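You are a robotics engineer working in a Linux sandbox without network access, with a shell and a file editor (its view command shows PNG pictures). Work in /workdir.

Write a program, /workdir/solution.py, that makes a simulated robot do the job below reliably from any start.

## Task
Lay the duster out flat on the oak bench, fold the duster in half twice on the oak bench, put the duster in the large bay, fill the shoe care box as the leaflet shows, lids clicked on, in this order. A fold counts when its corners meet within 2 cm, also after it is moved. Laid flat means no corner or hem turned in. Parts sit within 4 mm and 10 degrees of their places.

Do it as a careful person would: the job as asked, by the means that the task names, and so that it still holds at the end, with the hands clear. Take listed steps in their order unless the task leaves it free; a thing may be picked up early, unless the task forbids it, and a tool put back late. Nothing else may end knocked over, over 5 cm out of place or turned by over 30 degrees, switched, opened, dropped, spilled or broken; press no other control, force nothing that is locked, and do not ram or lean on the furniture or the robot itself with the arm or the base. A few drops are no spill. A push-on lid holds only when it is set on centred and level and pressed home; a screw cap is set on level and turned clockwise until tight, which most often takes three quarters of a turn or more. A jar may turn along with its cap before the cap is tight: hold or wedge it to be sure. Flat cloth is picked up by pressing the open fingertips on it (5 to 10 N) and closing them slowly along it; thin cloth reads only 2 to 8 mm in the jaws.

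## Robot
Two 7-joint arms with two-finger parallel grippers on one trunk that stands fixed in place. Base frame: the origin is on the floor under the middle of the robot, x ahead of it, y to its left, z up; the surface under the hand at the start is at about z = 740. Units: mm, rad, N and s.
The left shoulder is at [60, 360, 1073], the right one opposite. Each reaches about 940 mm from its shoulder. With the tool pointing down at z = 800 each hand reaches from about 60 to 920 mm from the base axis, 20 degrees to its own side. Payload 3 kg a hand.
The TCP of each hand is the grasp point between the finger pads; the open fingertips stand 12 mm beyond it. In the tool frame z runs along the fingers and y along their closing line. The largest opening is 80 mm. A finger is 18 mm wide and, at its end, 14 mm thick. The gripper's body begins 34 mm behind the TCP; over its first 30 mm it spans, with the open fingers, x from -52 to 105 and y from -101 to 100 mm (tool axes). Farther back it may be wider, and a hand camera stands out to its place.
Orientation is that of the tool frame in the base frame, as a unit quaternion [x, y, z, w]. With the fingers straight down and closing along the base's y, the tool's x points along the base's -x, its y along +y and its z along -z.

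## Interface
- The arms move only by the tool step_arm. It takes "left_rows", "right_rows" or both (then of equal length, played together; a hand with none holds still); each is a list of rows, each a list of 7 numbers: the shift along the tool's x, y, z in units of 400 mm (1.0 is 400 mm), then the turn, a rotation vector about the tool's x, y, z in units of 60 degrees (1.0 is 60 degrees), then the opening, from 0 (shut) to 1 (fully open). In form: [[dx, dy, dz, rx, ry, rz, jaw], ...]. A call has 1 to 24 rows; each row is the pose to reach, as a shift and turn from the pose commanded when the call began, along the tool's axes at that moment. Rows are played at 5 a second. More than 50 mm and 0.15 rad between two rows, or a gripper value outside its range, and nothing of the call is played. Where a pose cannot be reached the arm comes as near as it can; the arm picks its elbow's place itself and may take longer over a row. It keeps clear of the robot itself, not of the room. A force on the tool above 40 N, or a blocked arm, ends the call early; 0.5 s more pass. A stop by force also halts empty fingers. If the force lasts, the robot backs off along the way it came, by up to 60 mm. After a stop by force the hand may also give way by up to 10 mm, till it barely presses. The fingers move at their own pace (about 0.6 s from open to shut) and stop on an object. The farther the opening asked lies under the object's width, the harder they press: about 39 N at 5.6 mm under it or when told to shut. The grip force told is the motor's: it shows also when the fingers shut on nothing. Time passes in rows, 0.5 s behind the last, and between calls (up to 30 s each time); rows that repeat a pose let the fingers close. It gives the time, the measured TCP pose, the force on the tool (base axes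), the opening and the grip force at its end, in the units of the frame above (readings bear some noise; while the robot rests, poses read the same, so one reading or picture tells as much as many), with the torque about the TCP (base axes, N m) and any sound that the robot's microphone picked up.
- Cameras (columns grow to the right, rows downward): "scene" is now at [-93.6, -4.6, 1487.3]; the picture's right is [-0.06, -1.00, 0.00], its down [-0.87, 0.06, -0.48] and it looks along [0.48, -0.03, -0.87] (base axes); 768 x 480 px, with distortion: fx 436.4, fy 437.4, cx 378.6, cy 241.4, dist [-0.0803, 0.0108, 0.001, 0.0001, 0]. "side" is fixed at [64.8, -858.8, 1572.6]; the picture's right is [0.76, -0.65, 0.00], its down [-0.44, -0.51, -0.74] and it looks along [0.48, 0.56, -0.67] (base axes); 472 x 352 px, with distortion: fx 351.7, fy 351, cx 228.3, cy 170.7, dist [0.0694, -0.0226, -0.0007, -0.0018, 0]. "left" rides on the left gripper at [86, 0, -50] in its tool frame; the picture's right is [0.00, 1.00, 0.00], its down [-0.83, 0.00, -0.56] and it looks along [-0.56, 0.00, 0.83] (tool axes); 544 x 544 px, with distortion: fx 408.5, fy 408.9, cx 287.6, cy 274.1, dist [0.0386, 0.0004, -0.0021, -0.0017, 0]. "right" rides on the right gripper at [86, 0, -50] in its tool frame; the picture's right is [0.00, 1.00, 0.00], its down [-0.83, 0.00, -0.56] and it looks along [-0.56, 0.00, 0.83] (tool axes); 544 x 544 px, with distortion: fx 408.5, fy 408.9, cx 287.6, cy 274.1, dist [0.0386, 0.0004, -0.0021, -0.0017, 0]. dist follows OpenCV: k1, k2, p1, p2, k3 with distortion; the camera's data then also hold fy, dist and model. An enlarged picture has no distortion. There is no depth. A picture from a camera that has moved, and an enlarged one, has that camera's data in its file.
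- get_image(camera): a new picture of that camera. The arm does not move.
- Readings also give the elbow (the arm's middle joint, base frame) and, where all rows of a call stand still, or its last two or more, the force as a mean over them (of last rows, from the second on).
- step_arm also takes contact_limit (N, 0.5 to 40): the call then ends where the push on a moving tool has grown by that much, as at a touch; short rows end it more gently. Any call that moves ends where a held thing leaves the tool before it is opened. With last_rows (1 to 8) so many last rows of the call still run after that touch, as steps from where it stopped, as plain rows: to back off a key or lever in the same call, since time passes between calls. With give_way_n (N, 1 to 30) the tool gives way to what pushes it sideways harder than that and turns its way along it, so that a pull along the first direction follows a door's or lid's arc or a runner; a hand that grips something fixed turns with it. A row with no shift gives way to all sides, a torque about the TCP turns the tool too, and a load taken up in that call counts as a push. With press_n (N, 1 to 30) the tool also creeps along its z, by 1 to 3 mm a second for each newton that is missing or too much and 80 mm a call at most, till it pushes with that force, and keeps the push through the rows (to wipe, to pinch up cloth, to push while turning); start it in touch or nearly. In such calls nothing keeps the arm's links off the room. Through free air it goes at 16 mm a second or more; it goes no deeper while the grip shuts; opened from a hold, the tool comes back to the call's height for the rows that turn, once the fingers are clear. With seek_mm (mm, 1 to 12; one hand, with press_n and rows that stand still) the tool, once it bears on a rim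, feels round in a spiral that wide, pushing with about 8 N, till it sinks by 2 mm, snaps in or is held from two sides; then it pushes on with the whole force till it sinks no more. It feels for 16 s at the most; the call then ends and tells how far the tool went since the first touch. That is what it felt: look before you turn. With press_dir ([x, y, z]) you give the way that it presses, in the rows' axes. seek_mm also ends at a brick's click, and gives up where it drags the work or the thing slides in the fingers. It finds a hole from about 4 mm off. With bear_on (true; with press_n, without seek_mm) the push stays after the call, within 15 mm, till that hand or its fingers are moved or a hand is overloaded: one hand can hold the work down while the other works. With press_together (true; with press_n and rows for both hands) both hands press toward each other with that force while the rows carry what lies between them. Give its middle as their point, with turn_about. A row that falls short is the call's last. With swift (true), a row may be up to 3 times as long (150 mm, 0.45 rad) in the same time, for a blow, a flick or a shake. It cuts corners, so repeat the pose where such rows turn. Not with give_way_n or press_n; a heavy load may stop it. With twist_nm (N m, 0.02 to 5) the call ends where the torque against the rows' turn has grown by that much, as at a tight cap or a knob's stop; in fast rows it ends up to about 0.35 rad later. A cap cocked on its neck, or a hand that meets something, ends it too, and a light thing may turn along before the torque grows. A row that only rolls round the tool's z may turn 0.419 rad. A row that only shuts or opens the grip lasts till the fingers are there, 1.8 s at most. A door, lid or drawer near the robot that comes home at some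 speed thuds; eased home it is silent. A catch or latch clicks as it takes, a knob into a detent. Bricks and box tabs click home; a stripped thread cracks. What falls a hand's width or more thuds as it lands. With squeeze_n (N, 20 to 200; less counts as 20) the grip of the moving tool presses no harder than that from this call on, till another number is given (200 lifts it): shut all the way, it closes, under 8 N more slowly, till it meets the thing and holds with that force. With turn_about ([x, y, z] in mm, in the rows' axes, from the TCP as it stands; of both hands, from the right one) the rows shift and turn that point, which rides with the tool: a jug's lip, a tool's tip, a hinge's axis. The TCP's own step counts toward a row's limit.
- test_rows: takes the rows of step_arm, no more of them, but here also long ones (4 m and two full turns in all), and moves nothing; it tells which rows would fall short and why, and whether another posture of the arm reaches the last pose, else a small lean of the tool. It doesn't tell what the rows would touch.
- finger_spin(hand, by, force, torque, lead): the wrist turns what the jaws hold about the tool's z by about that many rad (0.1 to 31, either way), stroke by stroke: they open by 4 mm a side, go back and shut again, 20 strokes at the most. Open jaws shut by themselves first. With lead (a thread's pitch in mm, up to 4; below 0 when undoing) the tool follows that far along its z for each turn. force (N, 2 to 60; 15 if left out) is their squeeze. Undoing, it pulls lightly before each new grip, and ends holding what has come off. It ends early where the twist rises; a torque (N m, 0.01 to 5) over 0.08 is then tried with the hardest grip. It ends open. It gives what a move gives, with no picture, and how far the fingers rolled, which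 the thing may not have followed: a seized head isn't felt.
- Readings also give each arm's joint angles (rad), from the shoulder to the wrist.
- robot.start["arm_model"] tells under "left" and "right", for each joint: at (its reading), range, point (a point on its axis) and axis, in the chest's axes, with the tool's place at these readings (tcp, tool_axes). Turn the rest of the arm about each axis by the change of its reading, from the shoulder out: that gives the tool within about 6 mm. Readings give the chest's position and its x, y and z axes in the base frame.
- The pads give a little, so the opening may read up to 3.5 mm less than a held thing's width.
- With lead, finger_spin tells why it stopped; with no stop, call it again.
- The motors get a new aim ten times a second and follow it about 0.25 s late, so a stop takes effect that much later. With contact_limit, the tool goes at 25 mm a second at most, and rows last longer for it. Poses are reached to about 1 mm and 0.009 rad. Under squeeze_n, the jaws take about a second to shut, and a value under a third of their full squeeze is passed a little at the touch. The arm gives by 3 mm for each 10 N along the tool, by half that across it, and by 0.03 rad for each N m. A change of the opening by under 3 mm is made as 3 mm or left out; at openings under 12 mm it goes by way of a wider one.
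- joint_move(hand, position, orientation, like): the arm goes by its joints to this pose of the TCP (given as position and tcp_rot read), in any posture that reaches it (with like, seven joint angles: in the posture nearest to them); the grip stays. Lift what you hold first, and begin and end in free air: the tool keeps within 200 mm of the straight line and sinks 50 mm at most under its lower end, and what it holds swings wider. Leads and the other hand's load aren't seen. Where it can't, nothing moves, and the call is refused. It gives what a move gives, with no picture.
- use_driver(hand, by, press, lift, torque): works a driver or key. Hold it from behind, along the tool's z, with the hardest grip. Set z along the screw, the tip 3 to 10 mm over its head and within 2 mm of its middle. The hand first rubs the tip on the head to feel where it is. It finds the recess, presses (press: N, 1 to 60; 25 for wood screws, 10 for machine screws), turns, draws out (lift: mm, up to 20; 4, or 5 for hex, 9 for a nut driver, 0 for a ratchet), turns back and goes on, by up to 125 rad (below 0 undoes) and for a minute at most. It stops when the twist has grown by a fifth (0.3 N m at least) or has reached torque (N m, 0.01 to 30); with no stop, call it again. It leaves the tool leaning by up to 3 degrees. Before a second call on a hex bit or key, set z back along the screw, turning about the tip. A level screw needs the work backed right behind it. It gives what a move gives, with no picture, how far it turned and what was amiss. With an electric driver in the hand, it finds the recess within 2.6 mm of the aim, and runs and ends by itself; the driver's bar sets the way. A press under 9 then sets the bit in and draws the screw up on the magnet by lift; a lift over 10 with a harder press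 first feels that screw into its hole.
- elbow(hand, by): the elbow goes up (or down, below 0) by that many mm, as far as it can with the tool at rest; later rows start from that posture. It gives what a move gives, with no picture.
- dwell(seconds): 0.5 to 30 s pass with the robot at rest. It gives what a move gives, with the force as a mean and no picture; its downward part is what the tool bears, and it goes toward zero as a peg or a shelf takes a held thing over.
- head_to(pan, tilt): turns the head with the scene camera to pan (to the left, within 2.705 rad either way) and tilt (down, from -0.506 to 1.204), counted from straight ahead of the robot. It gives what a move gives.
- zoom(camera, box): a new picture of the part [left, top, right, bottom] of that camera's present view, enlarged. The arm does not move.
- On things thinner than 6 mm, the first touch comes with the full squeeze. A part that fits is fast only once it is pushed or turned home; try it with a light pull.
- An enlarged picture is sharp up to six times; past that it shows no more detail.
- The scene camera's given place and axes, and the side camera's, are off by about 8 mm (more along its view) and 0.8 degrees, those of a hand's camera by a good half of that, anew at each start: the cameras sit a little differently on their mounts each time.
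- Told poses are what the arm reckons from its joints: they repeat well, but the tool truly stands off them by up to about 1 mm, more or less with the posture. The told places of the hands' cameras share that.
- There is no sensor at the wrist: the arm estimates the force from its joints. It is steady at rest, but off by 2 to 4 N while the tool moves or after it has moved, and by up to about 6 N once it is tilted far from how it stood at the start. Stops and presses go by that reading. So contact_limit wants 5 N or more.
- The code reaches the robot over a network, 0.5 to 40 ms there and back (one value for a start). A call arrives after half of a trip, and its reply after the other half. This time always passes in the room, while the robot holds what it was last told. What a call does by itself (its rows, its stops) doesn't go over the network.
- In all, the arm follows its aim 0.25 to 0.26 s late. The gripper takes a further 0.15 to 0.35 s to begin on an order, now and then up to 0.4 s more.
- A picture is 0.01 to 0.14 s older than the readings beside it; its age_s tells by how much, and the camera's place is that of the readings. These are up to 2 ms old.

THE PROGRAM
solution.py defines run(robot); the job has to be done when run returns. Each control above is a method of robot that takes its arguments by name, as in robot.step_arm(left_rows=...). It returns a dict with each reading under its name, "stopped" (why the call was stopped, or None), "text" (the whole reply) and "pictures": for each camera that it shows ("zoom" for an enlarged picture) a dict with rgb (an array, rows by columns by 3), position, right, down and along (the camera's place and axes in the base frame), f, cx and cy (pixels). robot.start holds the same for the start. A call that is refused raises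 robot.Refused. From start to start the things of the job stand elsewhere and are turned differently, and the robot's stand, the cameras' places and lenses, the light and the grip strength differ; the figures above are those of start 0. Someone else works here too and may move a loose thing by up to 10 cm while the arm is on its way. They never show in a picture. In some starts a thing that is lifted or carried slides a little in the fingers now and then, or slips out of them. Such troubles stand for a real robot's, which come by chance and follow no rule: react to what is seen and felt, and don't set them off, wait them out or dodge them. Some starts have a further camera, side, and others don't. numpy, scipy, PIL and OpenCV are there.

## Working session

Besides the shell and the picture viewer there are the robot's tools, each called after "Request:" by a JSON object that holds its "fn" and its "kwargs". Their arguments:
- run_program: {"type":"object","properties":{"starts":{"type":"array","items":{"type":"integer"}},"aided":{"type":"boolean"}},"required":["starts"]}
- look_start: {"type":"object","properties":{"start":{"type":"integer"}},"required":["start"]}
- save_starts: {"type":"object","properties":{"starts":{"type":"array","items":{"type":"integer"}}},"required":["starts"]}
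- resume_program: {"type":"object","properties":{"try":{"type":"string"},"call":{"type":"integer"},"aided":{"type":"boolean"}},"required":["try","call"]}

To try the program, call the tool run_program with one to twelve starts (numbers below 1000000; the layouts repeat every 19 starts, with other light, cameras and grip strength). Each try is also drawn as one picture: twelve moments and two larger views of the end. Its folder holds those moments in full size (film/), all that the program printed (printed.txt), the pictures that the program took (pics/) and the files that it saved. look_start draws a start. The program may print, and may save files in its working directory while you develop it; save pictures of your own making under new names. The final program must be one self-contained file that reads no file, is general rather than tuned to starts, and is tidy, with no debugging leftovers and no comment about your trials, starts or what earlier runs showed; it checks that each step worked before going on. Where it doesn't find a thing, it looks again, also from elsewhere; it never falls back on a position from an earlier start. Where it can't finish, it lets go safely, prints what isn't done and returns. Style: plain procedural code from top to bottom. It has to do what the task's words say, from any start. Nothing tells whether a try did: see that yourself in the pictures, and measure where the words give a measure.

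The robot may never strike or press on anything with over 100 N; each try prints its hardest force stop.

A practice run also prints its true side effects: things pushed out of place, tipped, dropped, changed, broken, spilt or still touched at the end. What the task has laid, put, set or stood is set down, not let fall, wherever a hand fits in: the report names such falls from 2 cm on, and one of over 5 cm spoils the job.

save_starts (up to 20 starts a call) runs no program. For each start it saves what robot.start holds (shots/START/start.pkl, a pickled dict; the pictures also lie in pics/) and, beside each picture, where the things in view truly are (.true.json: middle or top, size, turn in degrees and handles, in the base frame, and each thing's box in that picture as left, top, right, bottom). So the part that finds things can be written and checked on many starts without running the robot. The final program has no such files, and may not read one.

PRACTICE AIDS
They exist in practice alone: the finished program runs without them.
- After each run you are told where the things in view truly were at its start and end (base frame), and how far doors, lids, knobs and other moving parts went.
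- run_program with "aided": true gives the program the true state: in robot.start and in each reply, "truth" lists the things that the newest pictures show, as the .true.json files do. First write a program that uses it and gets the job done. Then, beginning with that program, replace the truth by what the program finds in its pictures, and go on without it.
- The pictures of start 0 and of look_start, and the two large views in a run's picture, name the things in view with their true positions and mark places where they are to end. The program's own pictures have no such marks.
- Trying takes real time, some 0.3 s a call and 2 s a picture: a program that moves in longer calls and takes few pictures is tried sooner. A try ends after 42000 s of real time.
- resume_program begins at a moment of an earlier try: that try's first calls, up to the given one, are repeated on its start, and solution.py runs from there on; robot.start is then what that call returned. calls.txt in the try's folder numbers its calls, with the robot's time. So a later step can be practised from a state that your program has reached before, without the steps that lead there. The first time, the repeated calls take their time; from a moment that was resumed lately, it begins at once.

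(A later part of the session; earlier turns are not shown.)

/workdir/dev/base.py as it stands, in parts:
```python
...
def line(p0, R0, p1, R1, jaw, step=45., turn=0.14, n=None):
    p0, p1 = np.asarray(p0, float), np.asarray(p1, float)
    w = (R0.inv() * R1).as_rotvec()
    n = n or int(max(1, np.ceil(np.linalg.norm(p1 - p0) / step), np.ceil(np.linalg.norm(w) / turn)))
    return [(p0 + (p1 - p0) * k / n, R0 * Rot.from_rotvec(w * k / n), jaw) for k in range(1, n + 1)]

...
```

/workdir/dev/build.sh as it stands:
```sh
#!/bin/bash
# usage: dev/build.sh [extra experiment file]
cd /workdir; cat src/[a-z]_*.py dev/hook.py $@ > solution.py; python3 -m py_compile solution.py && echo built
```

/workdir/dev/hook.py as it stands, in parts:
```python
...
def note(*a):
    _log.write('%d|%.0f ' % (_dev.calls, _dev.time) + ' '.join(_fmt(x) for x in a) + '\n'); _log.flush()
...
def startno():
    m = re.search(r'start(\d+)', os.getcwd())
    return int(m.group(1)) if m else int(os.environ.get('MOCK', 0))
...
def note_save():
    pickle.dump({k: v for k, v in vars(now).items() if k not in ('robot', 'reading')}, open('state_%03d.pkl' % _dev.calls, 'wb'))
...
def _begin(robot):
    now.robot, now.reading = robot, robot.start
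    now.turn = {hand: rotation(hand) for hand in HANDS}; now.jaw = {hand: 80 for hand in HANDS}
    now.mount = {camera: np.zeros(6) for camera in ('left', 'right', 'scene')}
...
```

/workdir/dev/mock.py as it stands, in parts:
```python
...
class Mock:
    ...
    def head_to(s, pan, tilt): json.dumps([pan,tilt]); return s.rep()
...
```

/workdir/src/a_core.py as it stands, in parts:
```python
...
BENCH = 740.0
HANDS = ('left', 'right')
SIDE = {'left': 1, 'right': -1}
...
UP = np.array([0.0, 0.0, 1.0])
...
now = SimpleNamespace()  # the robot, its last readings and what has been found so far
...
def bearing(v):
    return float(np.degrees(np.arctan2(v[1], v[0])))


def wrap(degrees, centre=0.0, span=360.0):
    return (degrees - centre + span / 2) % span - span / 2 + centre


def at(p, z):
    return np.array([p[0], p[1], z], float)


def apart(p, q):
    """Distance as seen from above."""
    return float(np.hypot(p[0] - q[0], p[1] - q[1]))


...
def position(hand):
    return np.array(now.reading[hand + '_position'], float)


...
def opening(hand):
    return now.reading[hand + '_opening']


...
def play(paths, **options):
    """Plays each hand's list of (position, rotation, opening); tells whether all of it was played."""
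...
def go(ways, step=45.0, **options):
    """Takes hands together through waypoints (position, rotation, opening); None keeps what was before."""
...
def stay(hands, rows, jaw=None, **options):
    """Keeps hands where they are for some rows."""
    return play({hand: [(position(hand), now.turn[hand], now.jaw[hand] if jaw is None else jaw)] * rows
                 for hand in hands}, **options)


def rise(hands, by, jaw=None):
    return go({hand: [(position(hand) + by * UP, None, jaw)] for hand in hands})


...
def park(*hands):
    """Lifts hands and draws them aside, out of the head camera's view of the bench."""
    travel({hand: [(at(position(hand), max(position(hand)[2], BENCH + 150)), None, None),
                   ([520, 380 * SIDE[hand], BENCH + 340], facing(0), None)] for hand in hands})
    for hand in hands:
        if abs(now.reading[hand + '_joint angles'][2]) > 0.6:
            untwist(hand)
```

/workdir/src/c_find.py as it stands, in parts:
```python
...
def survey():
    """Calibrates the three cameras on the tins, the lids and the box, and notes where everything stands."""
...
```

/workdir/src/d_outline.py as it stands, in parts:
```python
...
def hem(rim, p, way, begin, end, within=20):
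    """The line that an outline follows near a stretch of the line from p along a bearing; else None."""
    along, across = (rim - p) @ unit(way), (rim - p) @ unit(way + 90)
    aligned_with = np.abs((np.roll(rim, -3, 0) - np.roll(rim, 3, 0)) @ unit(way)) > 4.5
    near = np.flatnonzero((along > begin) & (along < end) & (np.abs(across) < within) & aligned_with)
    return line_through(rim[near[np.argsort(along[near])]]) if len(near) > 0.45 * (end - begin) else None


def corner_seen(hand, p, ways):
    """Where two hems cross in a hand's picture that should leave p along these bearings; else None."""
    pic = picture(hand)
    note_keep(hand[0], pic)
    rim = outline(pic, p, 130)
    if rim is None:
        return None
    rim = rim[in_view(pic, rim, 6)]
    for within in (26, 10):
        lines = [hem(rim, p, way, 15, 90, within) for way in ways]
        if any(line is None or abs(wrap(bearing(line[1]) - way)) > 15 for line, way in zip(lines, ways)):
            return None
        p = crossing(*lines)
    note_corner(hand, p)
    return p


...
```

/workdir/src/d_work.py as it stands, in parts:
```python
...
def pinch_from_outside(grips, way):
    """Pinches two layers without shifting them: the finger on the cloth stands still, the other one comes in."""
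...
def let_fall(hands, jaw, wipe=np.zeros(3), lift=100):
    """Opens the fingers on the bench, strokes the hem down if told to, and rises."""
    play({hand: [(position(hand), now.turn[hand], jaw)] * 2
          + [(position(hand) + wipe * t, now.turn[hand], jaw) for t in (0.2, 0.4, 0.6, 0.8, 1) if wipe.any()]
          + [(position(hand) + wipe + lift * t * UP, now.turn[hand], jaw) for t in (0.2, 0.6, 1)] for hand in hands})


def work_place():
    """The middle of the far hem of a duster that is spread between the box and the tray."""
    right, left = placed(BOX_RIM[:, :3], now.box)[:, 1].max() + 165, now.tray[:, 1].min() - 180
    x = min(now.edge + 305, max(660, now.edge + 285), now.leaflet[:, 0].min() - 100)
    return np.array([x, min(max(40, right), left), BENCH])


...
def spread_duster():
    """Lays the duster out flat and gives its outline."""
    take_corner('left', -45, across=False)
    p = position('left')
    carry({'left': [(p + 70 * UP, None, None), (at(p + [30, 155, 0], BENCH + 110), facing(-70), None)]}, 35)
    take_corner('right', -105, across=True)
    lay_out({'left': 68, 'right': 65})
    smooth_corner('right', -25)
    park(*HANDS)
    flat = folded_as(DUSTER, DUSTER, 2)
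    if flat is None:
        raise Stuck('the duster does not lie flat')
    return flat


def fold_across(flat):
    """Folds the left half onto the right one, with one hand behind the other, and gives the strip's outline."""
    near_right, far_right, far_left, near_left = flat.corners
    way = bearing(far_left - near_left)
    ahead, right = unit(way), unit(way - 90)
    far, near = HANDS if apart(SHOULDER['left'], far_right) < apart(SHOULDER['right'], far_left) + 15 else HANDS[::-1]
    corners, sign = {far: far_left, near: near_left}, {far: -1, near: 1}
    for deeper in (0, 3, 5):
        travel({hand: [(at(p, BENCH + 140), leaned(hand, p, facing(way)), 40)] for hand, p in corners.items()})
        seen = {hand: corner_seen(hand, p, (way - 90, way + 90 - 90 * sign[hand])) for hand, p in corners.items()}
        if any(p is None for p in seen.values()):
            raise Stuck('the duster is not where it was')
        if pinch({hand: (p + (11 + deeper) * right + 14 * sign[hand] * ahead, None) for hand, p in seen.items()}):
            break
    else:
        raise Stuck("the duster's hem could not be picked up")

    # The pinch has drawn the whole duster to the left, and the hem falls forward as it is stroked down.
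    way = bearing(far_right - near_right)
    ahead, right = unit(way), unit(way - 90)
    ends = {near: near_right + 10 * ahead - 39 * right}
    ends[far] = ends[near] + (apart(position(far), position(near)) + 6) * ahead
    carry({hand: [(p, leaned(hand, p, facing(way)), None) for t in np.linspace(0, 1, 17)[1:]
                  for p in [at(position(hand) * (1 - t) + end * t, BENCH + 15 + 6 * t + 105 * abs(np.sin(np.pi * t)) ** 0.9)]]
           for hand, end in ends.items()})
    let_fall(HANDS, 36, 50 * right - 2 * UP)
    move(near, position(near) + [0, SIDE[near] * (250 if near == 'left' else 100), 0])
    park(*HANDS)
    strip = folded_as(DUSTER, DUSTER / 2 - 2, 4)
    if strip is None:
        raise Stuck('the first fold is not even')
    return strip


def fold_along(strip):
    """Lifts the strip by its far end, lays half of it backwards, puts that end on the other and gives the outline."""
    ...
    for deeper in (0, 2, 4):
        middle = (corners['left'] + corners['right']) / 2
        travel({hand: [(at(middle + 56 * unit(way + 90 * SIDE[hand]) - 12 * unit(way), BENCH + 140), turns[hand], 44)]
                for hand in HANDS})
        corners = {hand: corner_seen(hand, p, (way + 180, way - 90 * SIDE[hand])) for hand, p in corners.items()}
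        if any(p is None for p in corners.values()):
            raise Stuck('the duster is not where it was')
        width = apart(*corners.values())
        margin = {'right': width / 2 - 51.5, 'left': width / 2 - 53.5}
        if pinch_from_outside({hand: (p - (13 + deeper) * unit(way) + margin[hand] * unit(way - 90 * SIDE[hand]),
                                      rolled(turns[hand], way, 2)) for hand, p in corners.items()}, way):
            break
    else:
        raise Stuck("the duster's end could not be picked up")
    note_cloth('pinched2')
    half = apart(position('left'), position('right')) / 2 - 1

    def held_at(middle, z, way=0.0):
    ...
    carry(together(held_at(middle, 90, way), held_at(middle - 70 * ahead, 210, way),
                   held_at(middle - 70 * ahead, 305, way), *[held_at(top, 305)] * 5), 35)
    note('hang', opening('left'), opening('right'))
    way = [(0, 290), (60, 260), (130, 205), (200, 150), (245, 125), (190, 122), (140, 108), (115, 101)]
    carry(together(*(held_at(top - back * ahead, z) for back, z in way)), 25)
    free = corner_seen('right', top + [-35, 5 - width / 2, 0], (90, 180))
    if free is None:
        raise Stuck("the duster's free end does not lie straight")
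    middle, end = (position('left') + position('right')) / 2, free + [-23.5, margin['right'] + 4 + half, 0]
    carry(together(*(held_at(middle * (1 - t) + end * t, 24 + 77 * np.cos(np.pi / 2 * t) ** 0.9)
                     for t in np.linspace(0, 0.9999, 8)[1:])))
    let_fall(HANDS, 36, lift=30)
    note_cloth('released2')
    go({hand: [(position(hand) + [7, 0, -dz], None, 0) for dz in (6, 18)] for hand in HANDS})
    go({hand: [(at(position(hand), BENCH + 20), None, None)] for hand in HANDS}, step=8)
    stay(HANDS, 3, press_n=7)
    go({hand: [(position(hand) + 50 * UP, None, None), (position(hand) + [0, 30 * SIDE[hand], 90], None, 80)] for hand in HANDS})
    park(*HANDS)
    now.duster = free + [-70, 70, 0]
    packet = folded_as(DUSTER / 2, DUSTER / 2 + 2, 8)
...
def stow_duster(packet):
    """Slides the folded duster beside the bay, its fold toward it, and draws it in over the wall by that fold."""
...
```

View /workdir/tmp/m.png

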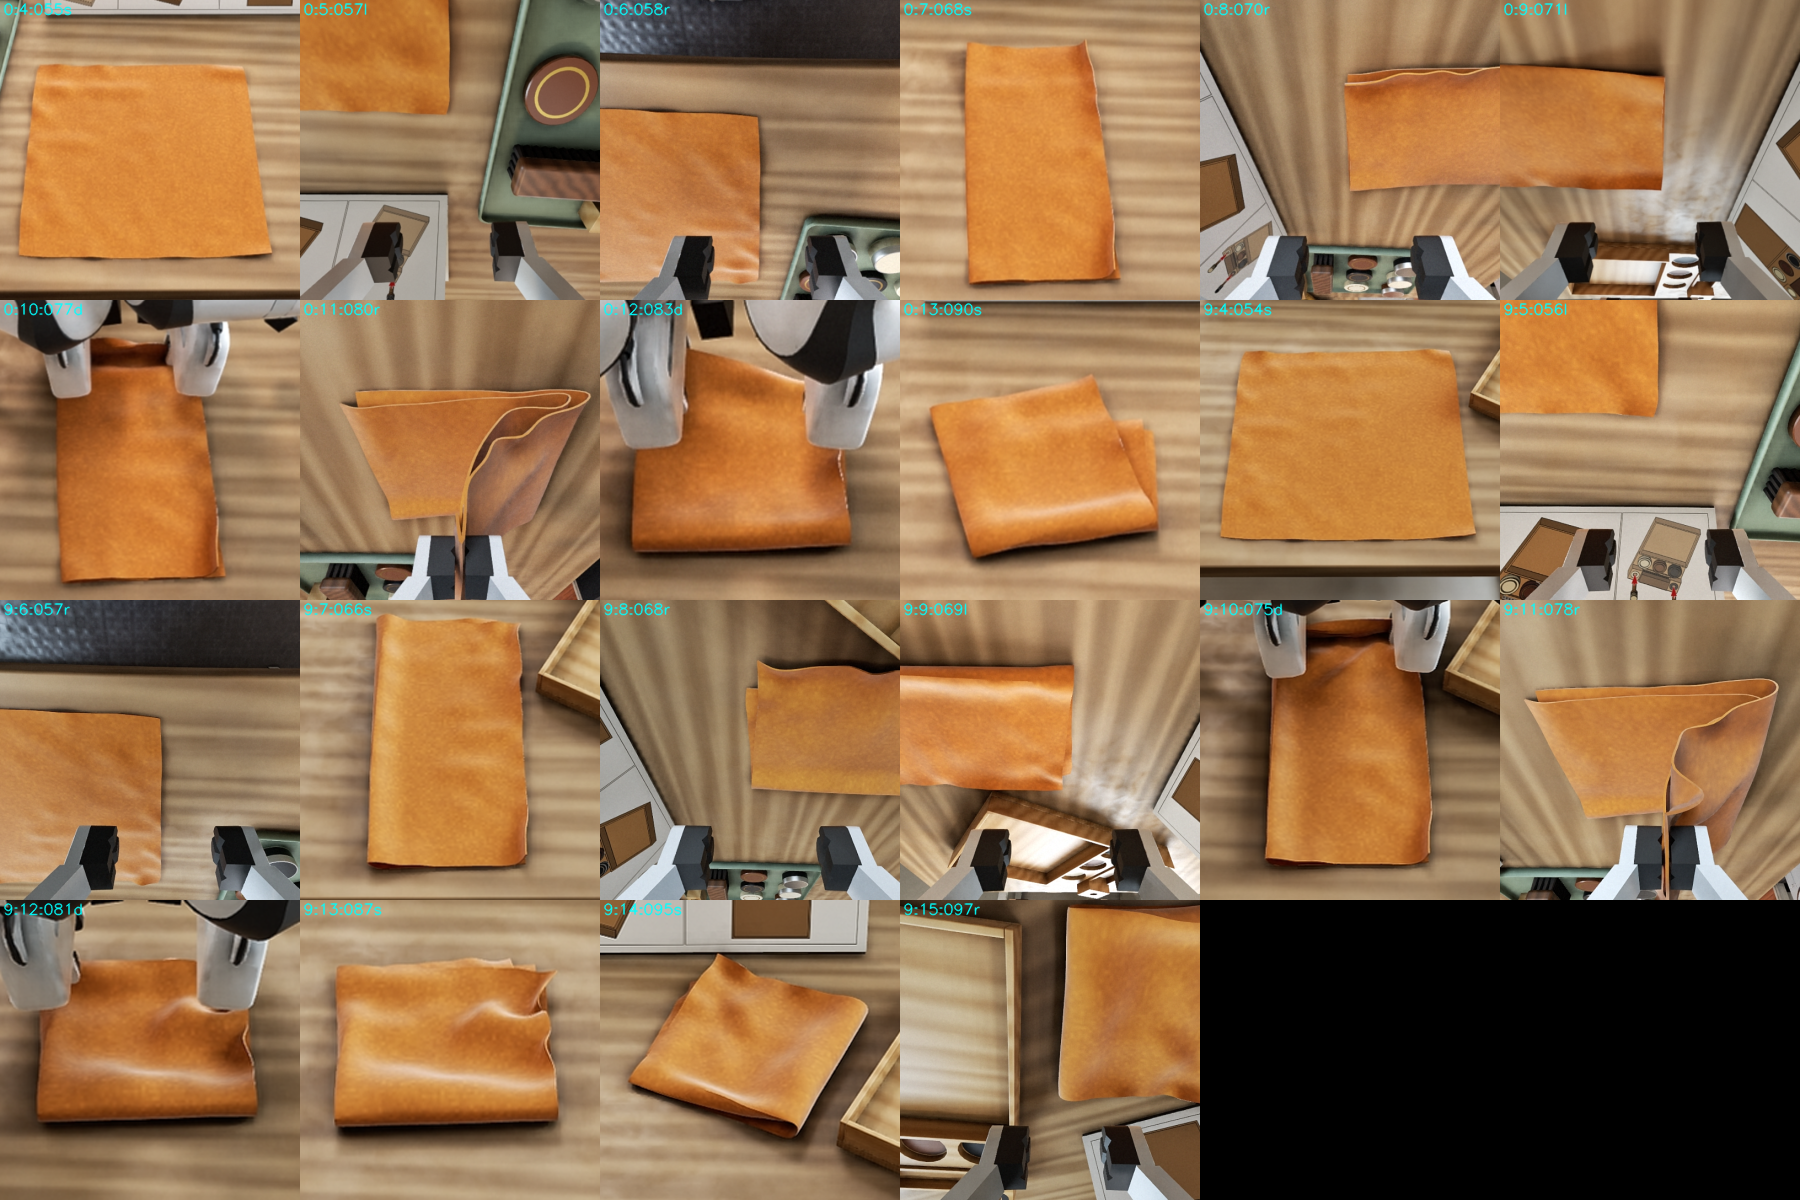

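```bash
cd /workdir && python3 - <<'E'
s=open('src/d_outline.py').read()
s=s.replace("def corner_seen(hand, p, ways):","def corner_seen(hand, p, ways, begin=15, end=90):")
s=s.replace("""    for within in (26, 10):
        lines = [hem(rim, p, way, 15, 90, within) for way in ways]
        if any(line is None or abs(wrap(bearing(line[1]) - way)) > 15 for""","""    for stretch in ((15, 90, 26), (begin, end, 10)):
        lines = [hem(rim, p, way, *stretch) for way in ways]
        if any(line is None or abs(wrap(bearing(line[1]) - way)) > 20 for""")
open('src/d_outline.py','w').write(s)
s=open('src/d_work.py').read()
s=s.replace("(way - 90, way + 90 - 90 * sign[hand])) for","(way - 90, way + 90 - 90 * sign[hand]), 4, 45) for")
s=s.replace("p + (11 + deeper) * right + 14 * sign[hand] * ahead","p + (13 + deeper) * right + 15 * sign[hand] * ahead")
s=s.replace("""    ends = {near: near_right + 10 * ahead - 39 * right}
    ends[far] = ends[near] + (apart(position(far), position(near)) + 6) * ahead
""","""    ends = {near: near_right + 11 * ahead - 39 * right}
    ends[far] = ends[near] + (apart(position(far), position(near)) + 6) * ahead - 8 * right
""")
s=s.replace("""    let_fall(HANDS, 36, 50 * right - 2 * UP)
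""","""    if startno() & 2:
        stroke_down(HANDS, 33 * right - 2 * UP)
        rise(HANDS, 90)
    else:
        let_fall(HANDS, 36, 50 * right - 2 * UP)
""")
s=s.replace("""        margin = {'right': width / 2 - 51.5, 'left': width / 2 - 53.5}
        if pinch_from_outside({hand: (p - (13 + deeper)""","""        margin = {'right': min(22, width - 112)}
        margin['left'] = width - 105 - margin['right']
        note('width', width)
        if pinch_from_outside({hand: (p - (14 + deeper)""")
s=s.replace("free + [-23.5, margin['right'] + 4 + half, 0]","free + [-26, margin['right'] + 4 + half, 0]")
a=s.index("    let_fall(HANDS, 36, lift=30)"); b=s.index("    park(*HANDS)\n    now.duster = free")
s=s[:a]+"""    if startno() & 1:
        stroke_down(HANDS, 33 * ahead)
    else:
        let_fall(HANDS, 36, lift=55)
        stay(HANDS, 1, 0)
        go({hand: [(at(position(hand) + [-2, 0, 0], BENCH + 52), None, None), (at(position(hand) + 7 * ahead, BENCH + 34), None, None)] for hand in HANDS}, step=20)
        go({hand: [(at(position(hand), BENCH + 20), None, None)] for hand in HANDS}, step=8)
        stay(HANDS, 3, press_n=7)
    note('pressed', position('right') - free, [opening(hand) for hand in HANDS])
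    go({hand: [(position(hand) + 60 * UP, None, None), (position(hand) + [0, 30 * SIDE[hand], 90], None, 80)] for hand in HANDS})
"""+s[b:]
s=s.replace('''def work_place():''','''def stroke_down(hands, wipe):
    """Opens the fingers, lays the standing hem forward with the rear one and presses out its crease."""
    play({hand: [(position(hand) + wipe * t, now.turn[hand], 36) for t in (0, 0, 0.25, 0.5, 0.75, 1)] for hand in hands})
    stay(hands, 4, press_n=7)


def work_place():''')
open('src/d_work.py','w').write(s)
E
cat > dev/y1.py <<'E'
def main(robot):
    try:
        _begin(robot); survey(); note('edge', now.edge, now.leaflet, work_place()); note_save()
        flat = spread_duster(); note_save()
        strip = fold_across(flat); note_save()
        packet = fold_along(strip); note_save()
        stow_duster(packet); note_save()
    except Stuck as e: note('STUCK', e)
    robot.head_to(pan=2.6, tilt=0)
E
dev/build.sh dev/y1.py
```

```text
built
```

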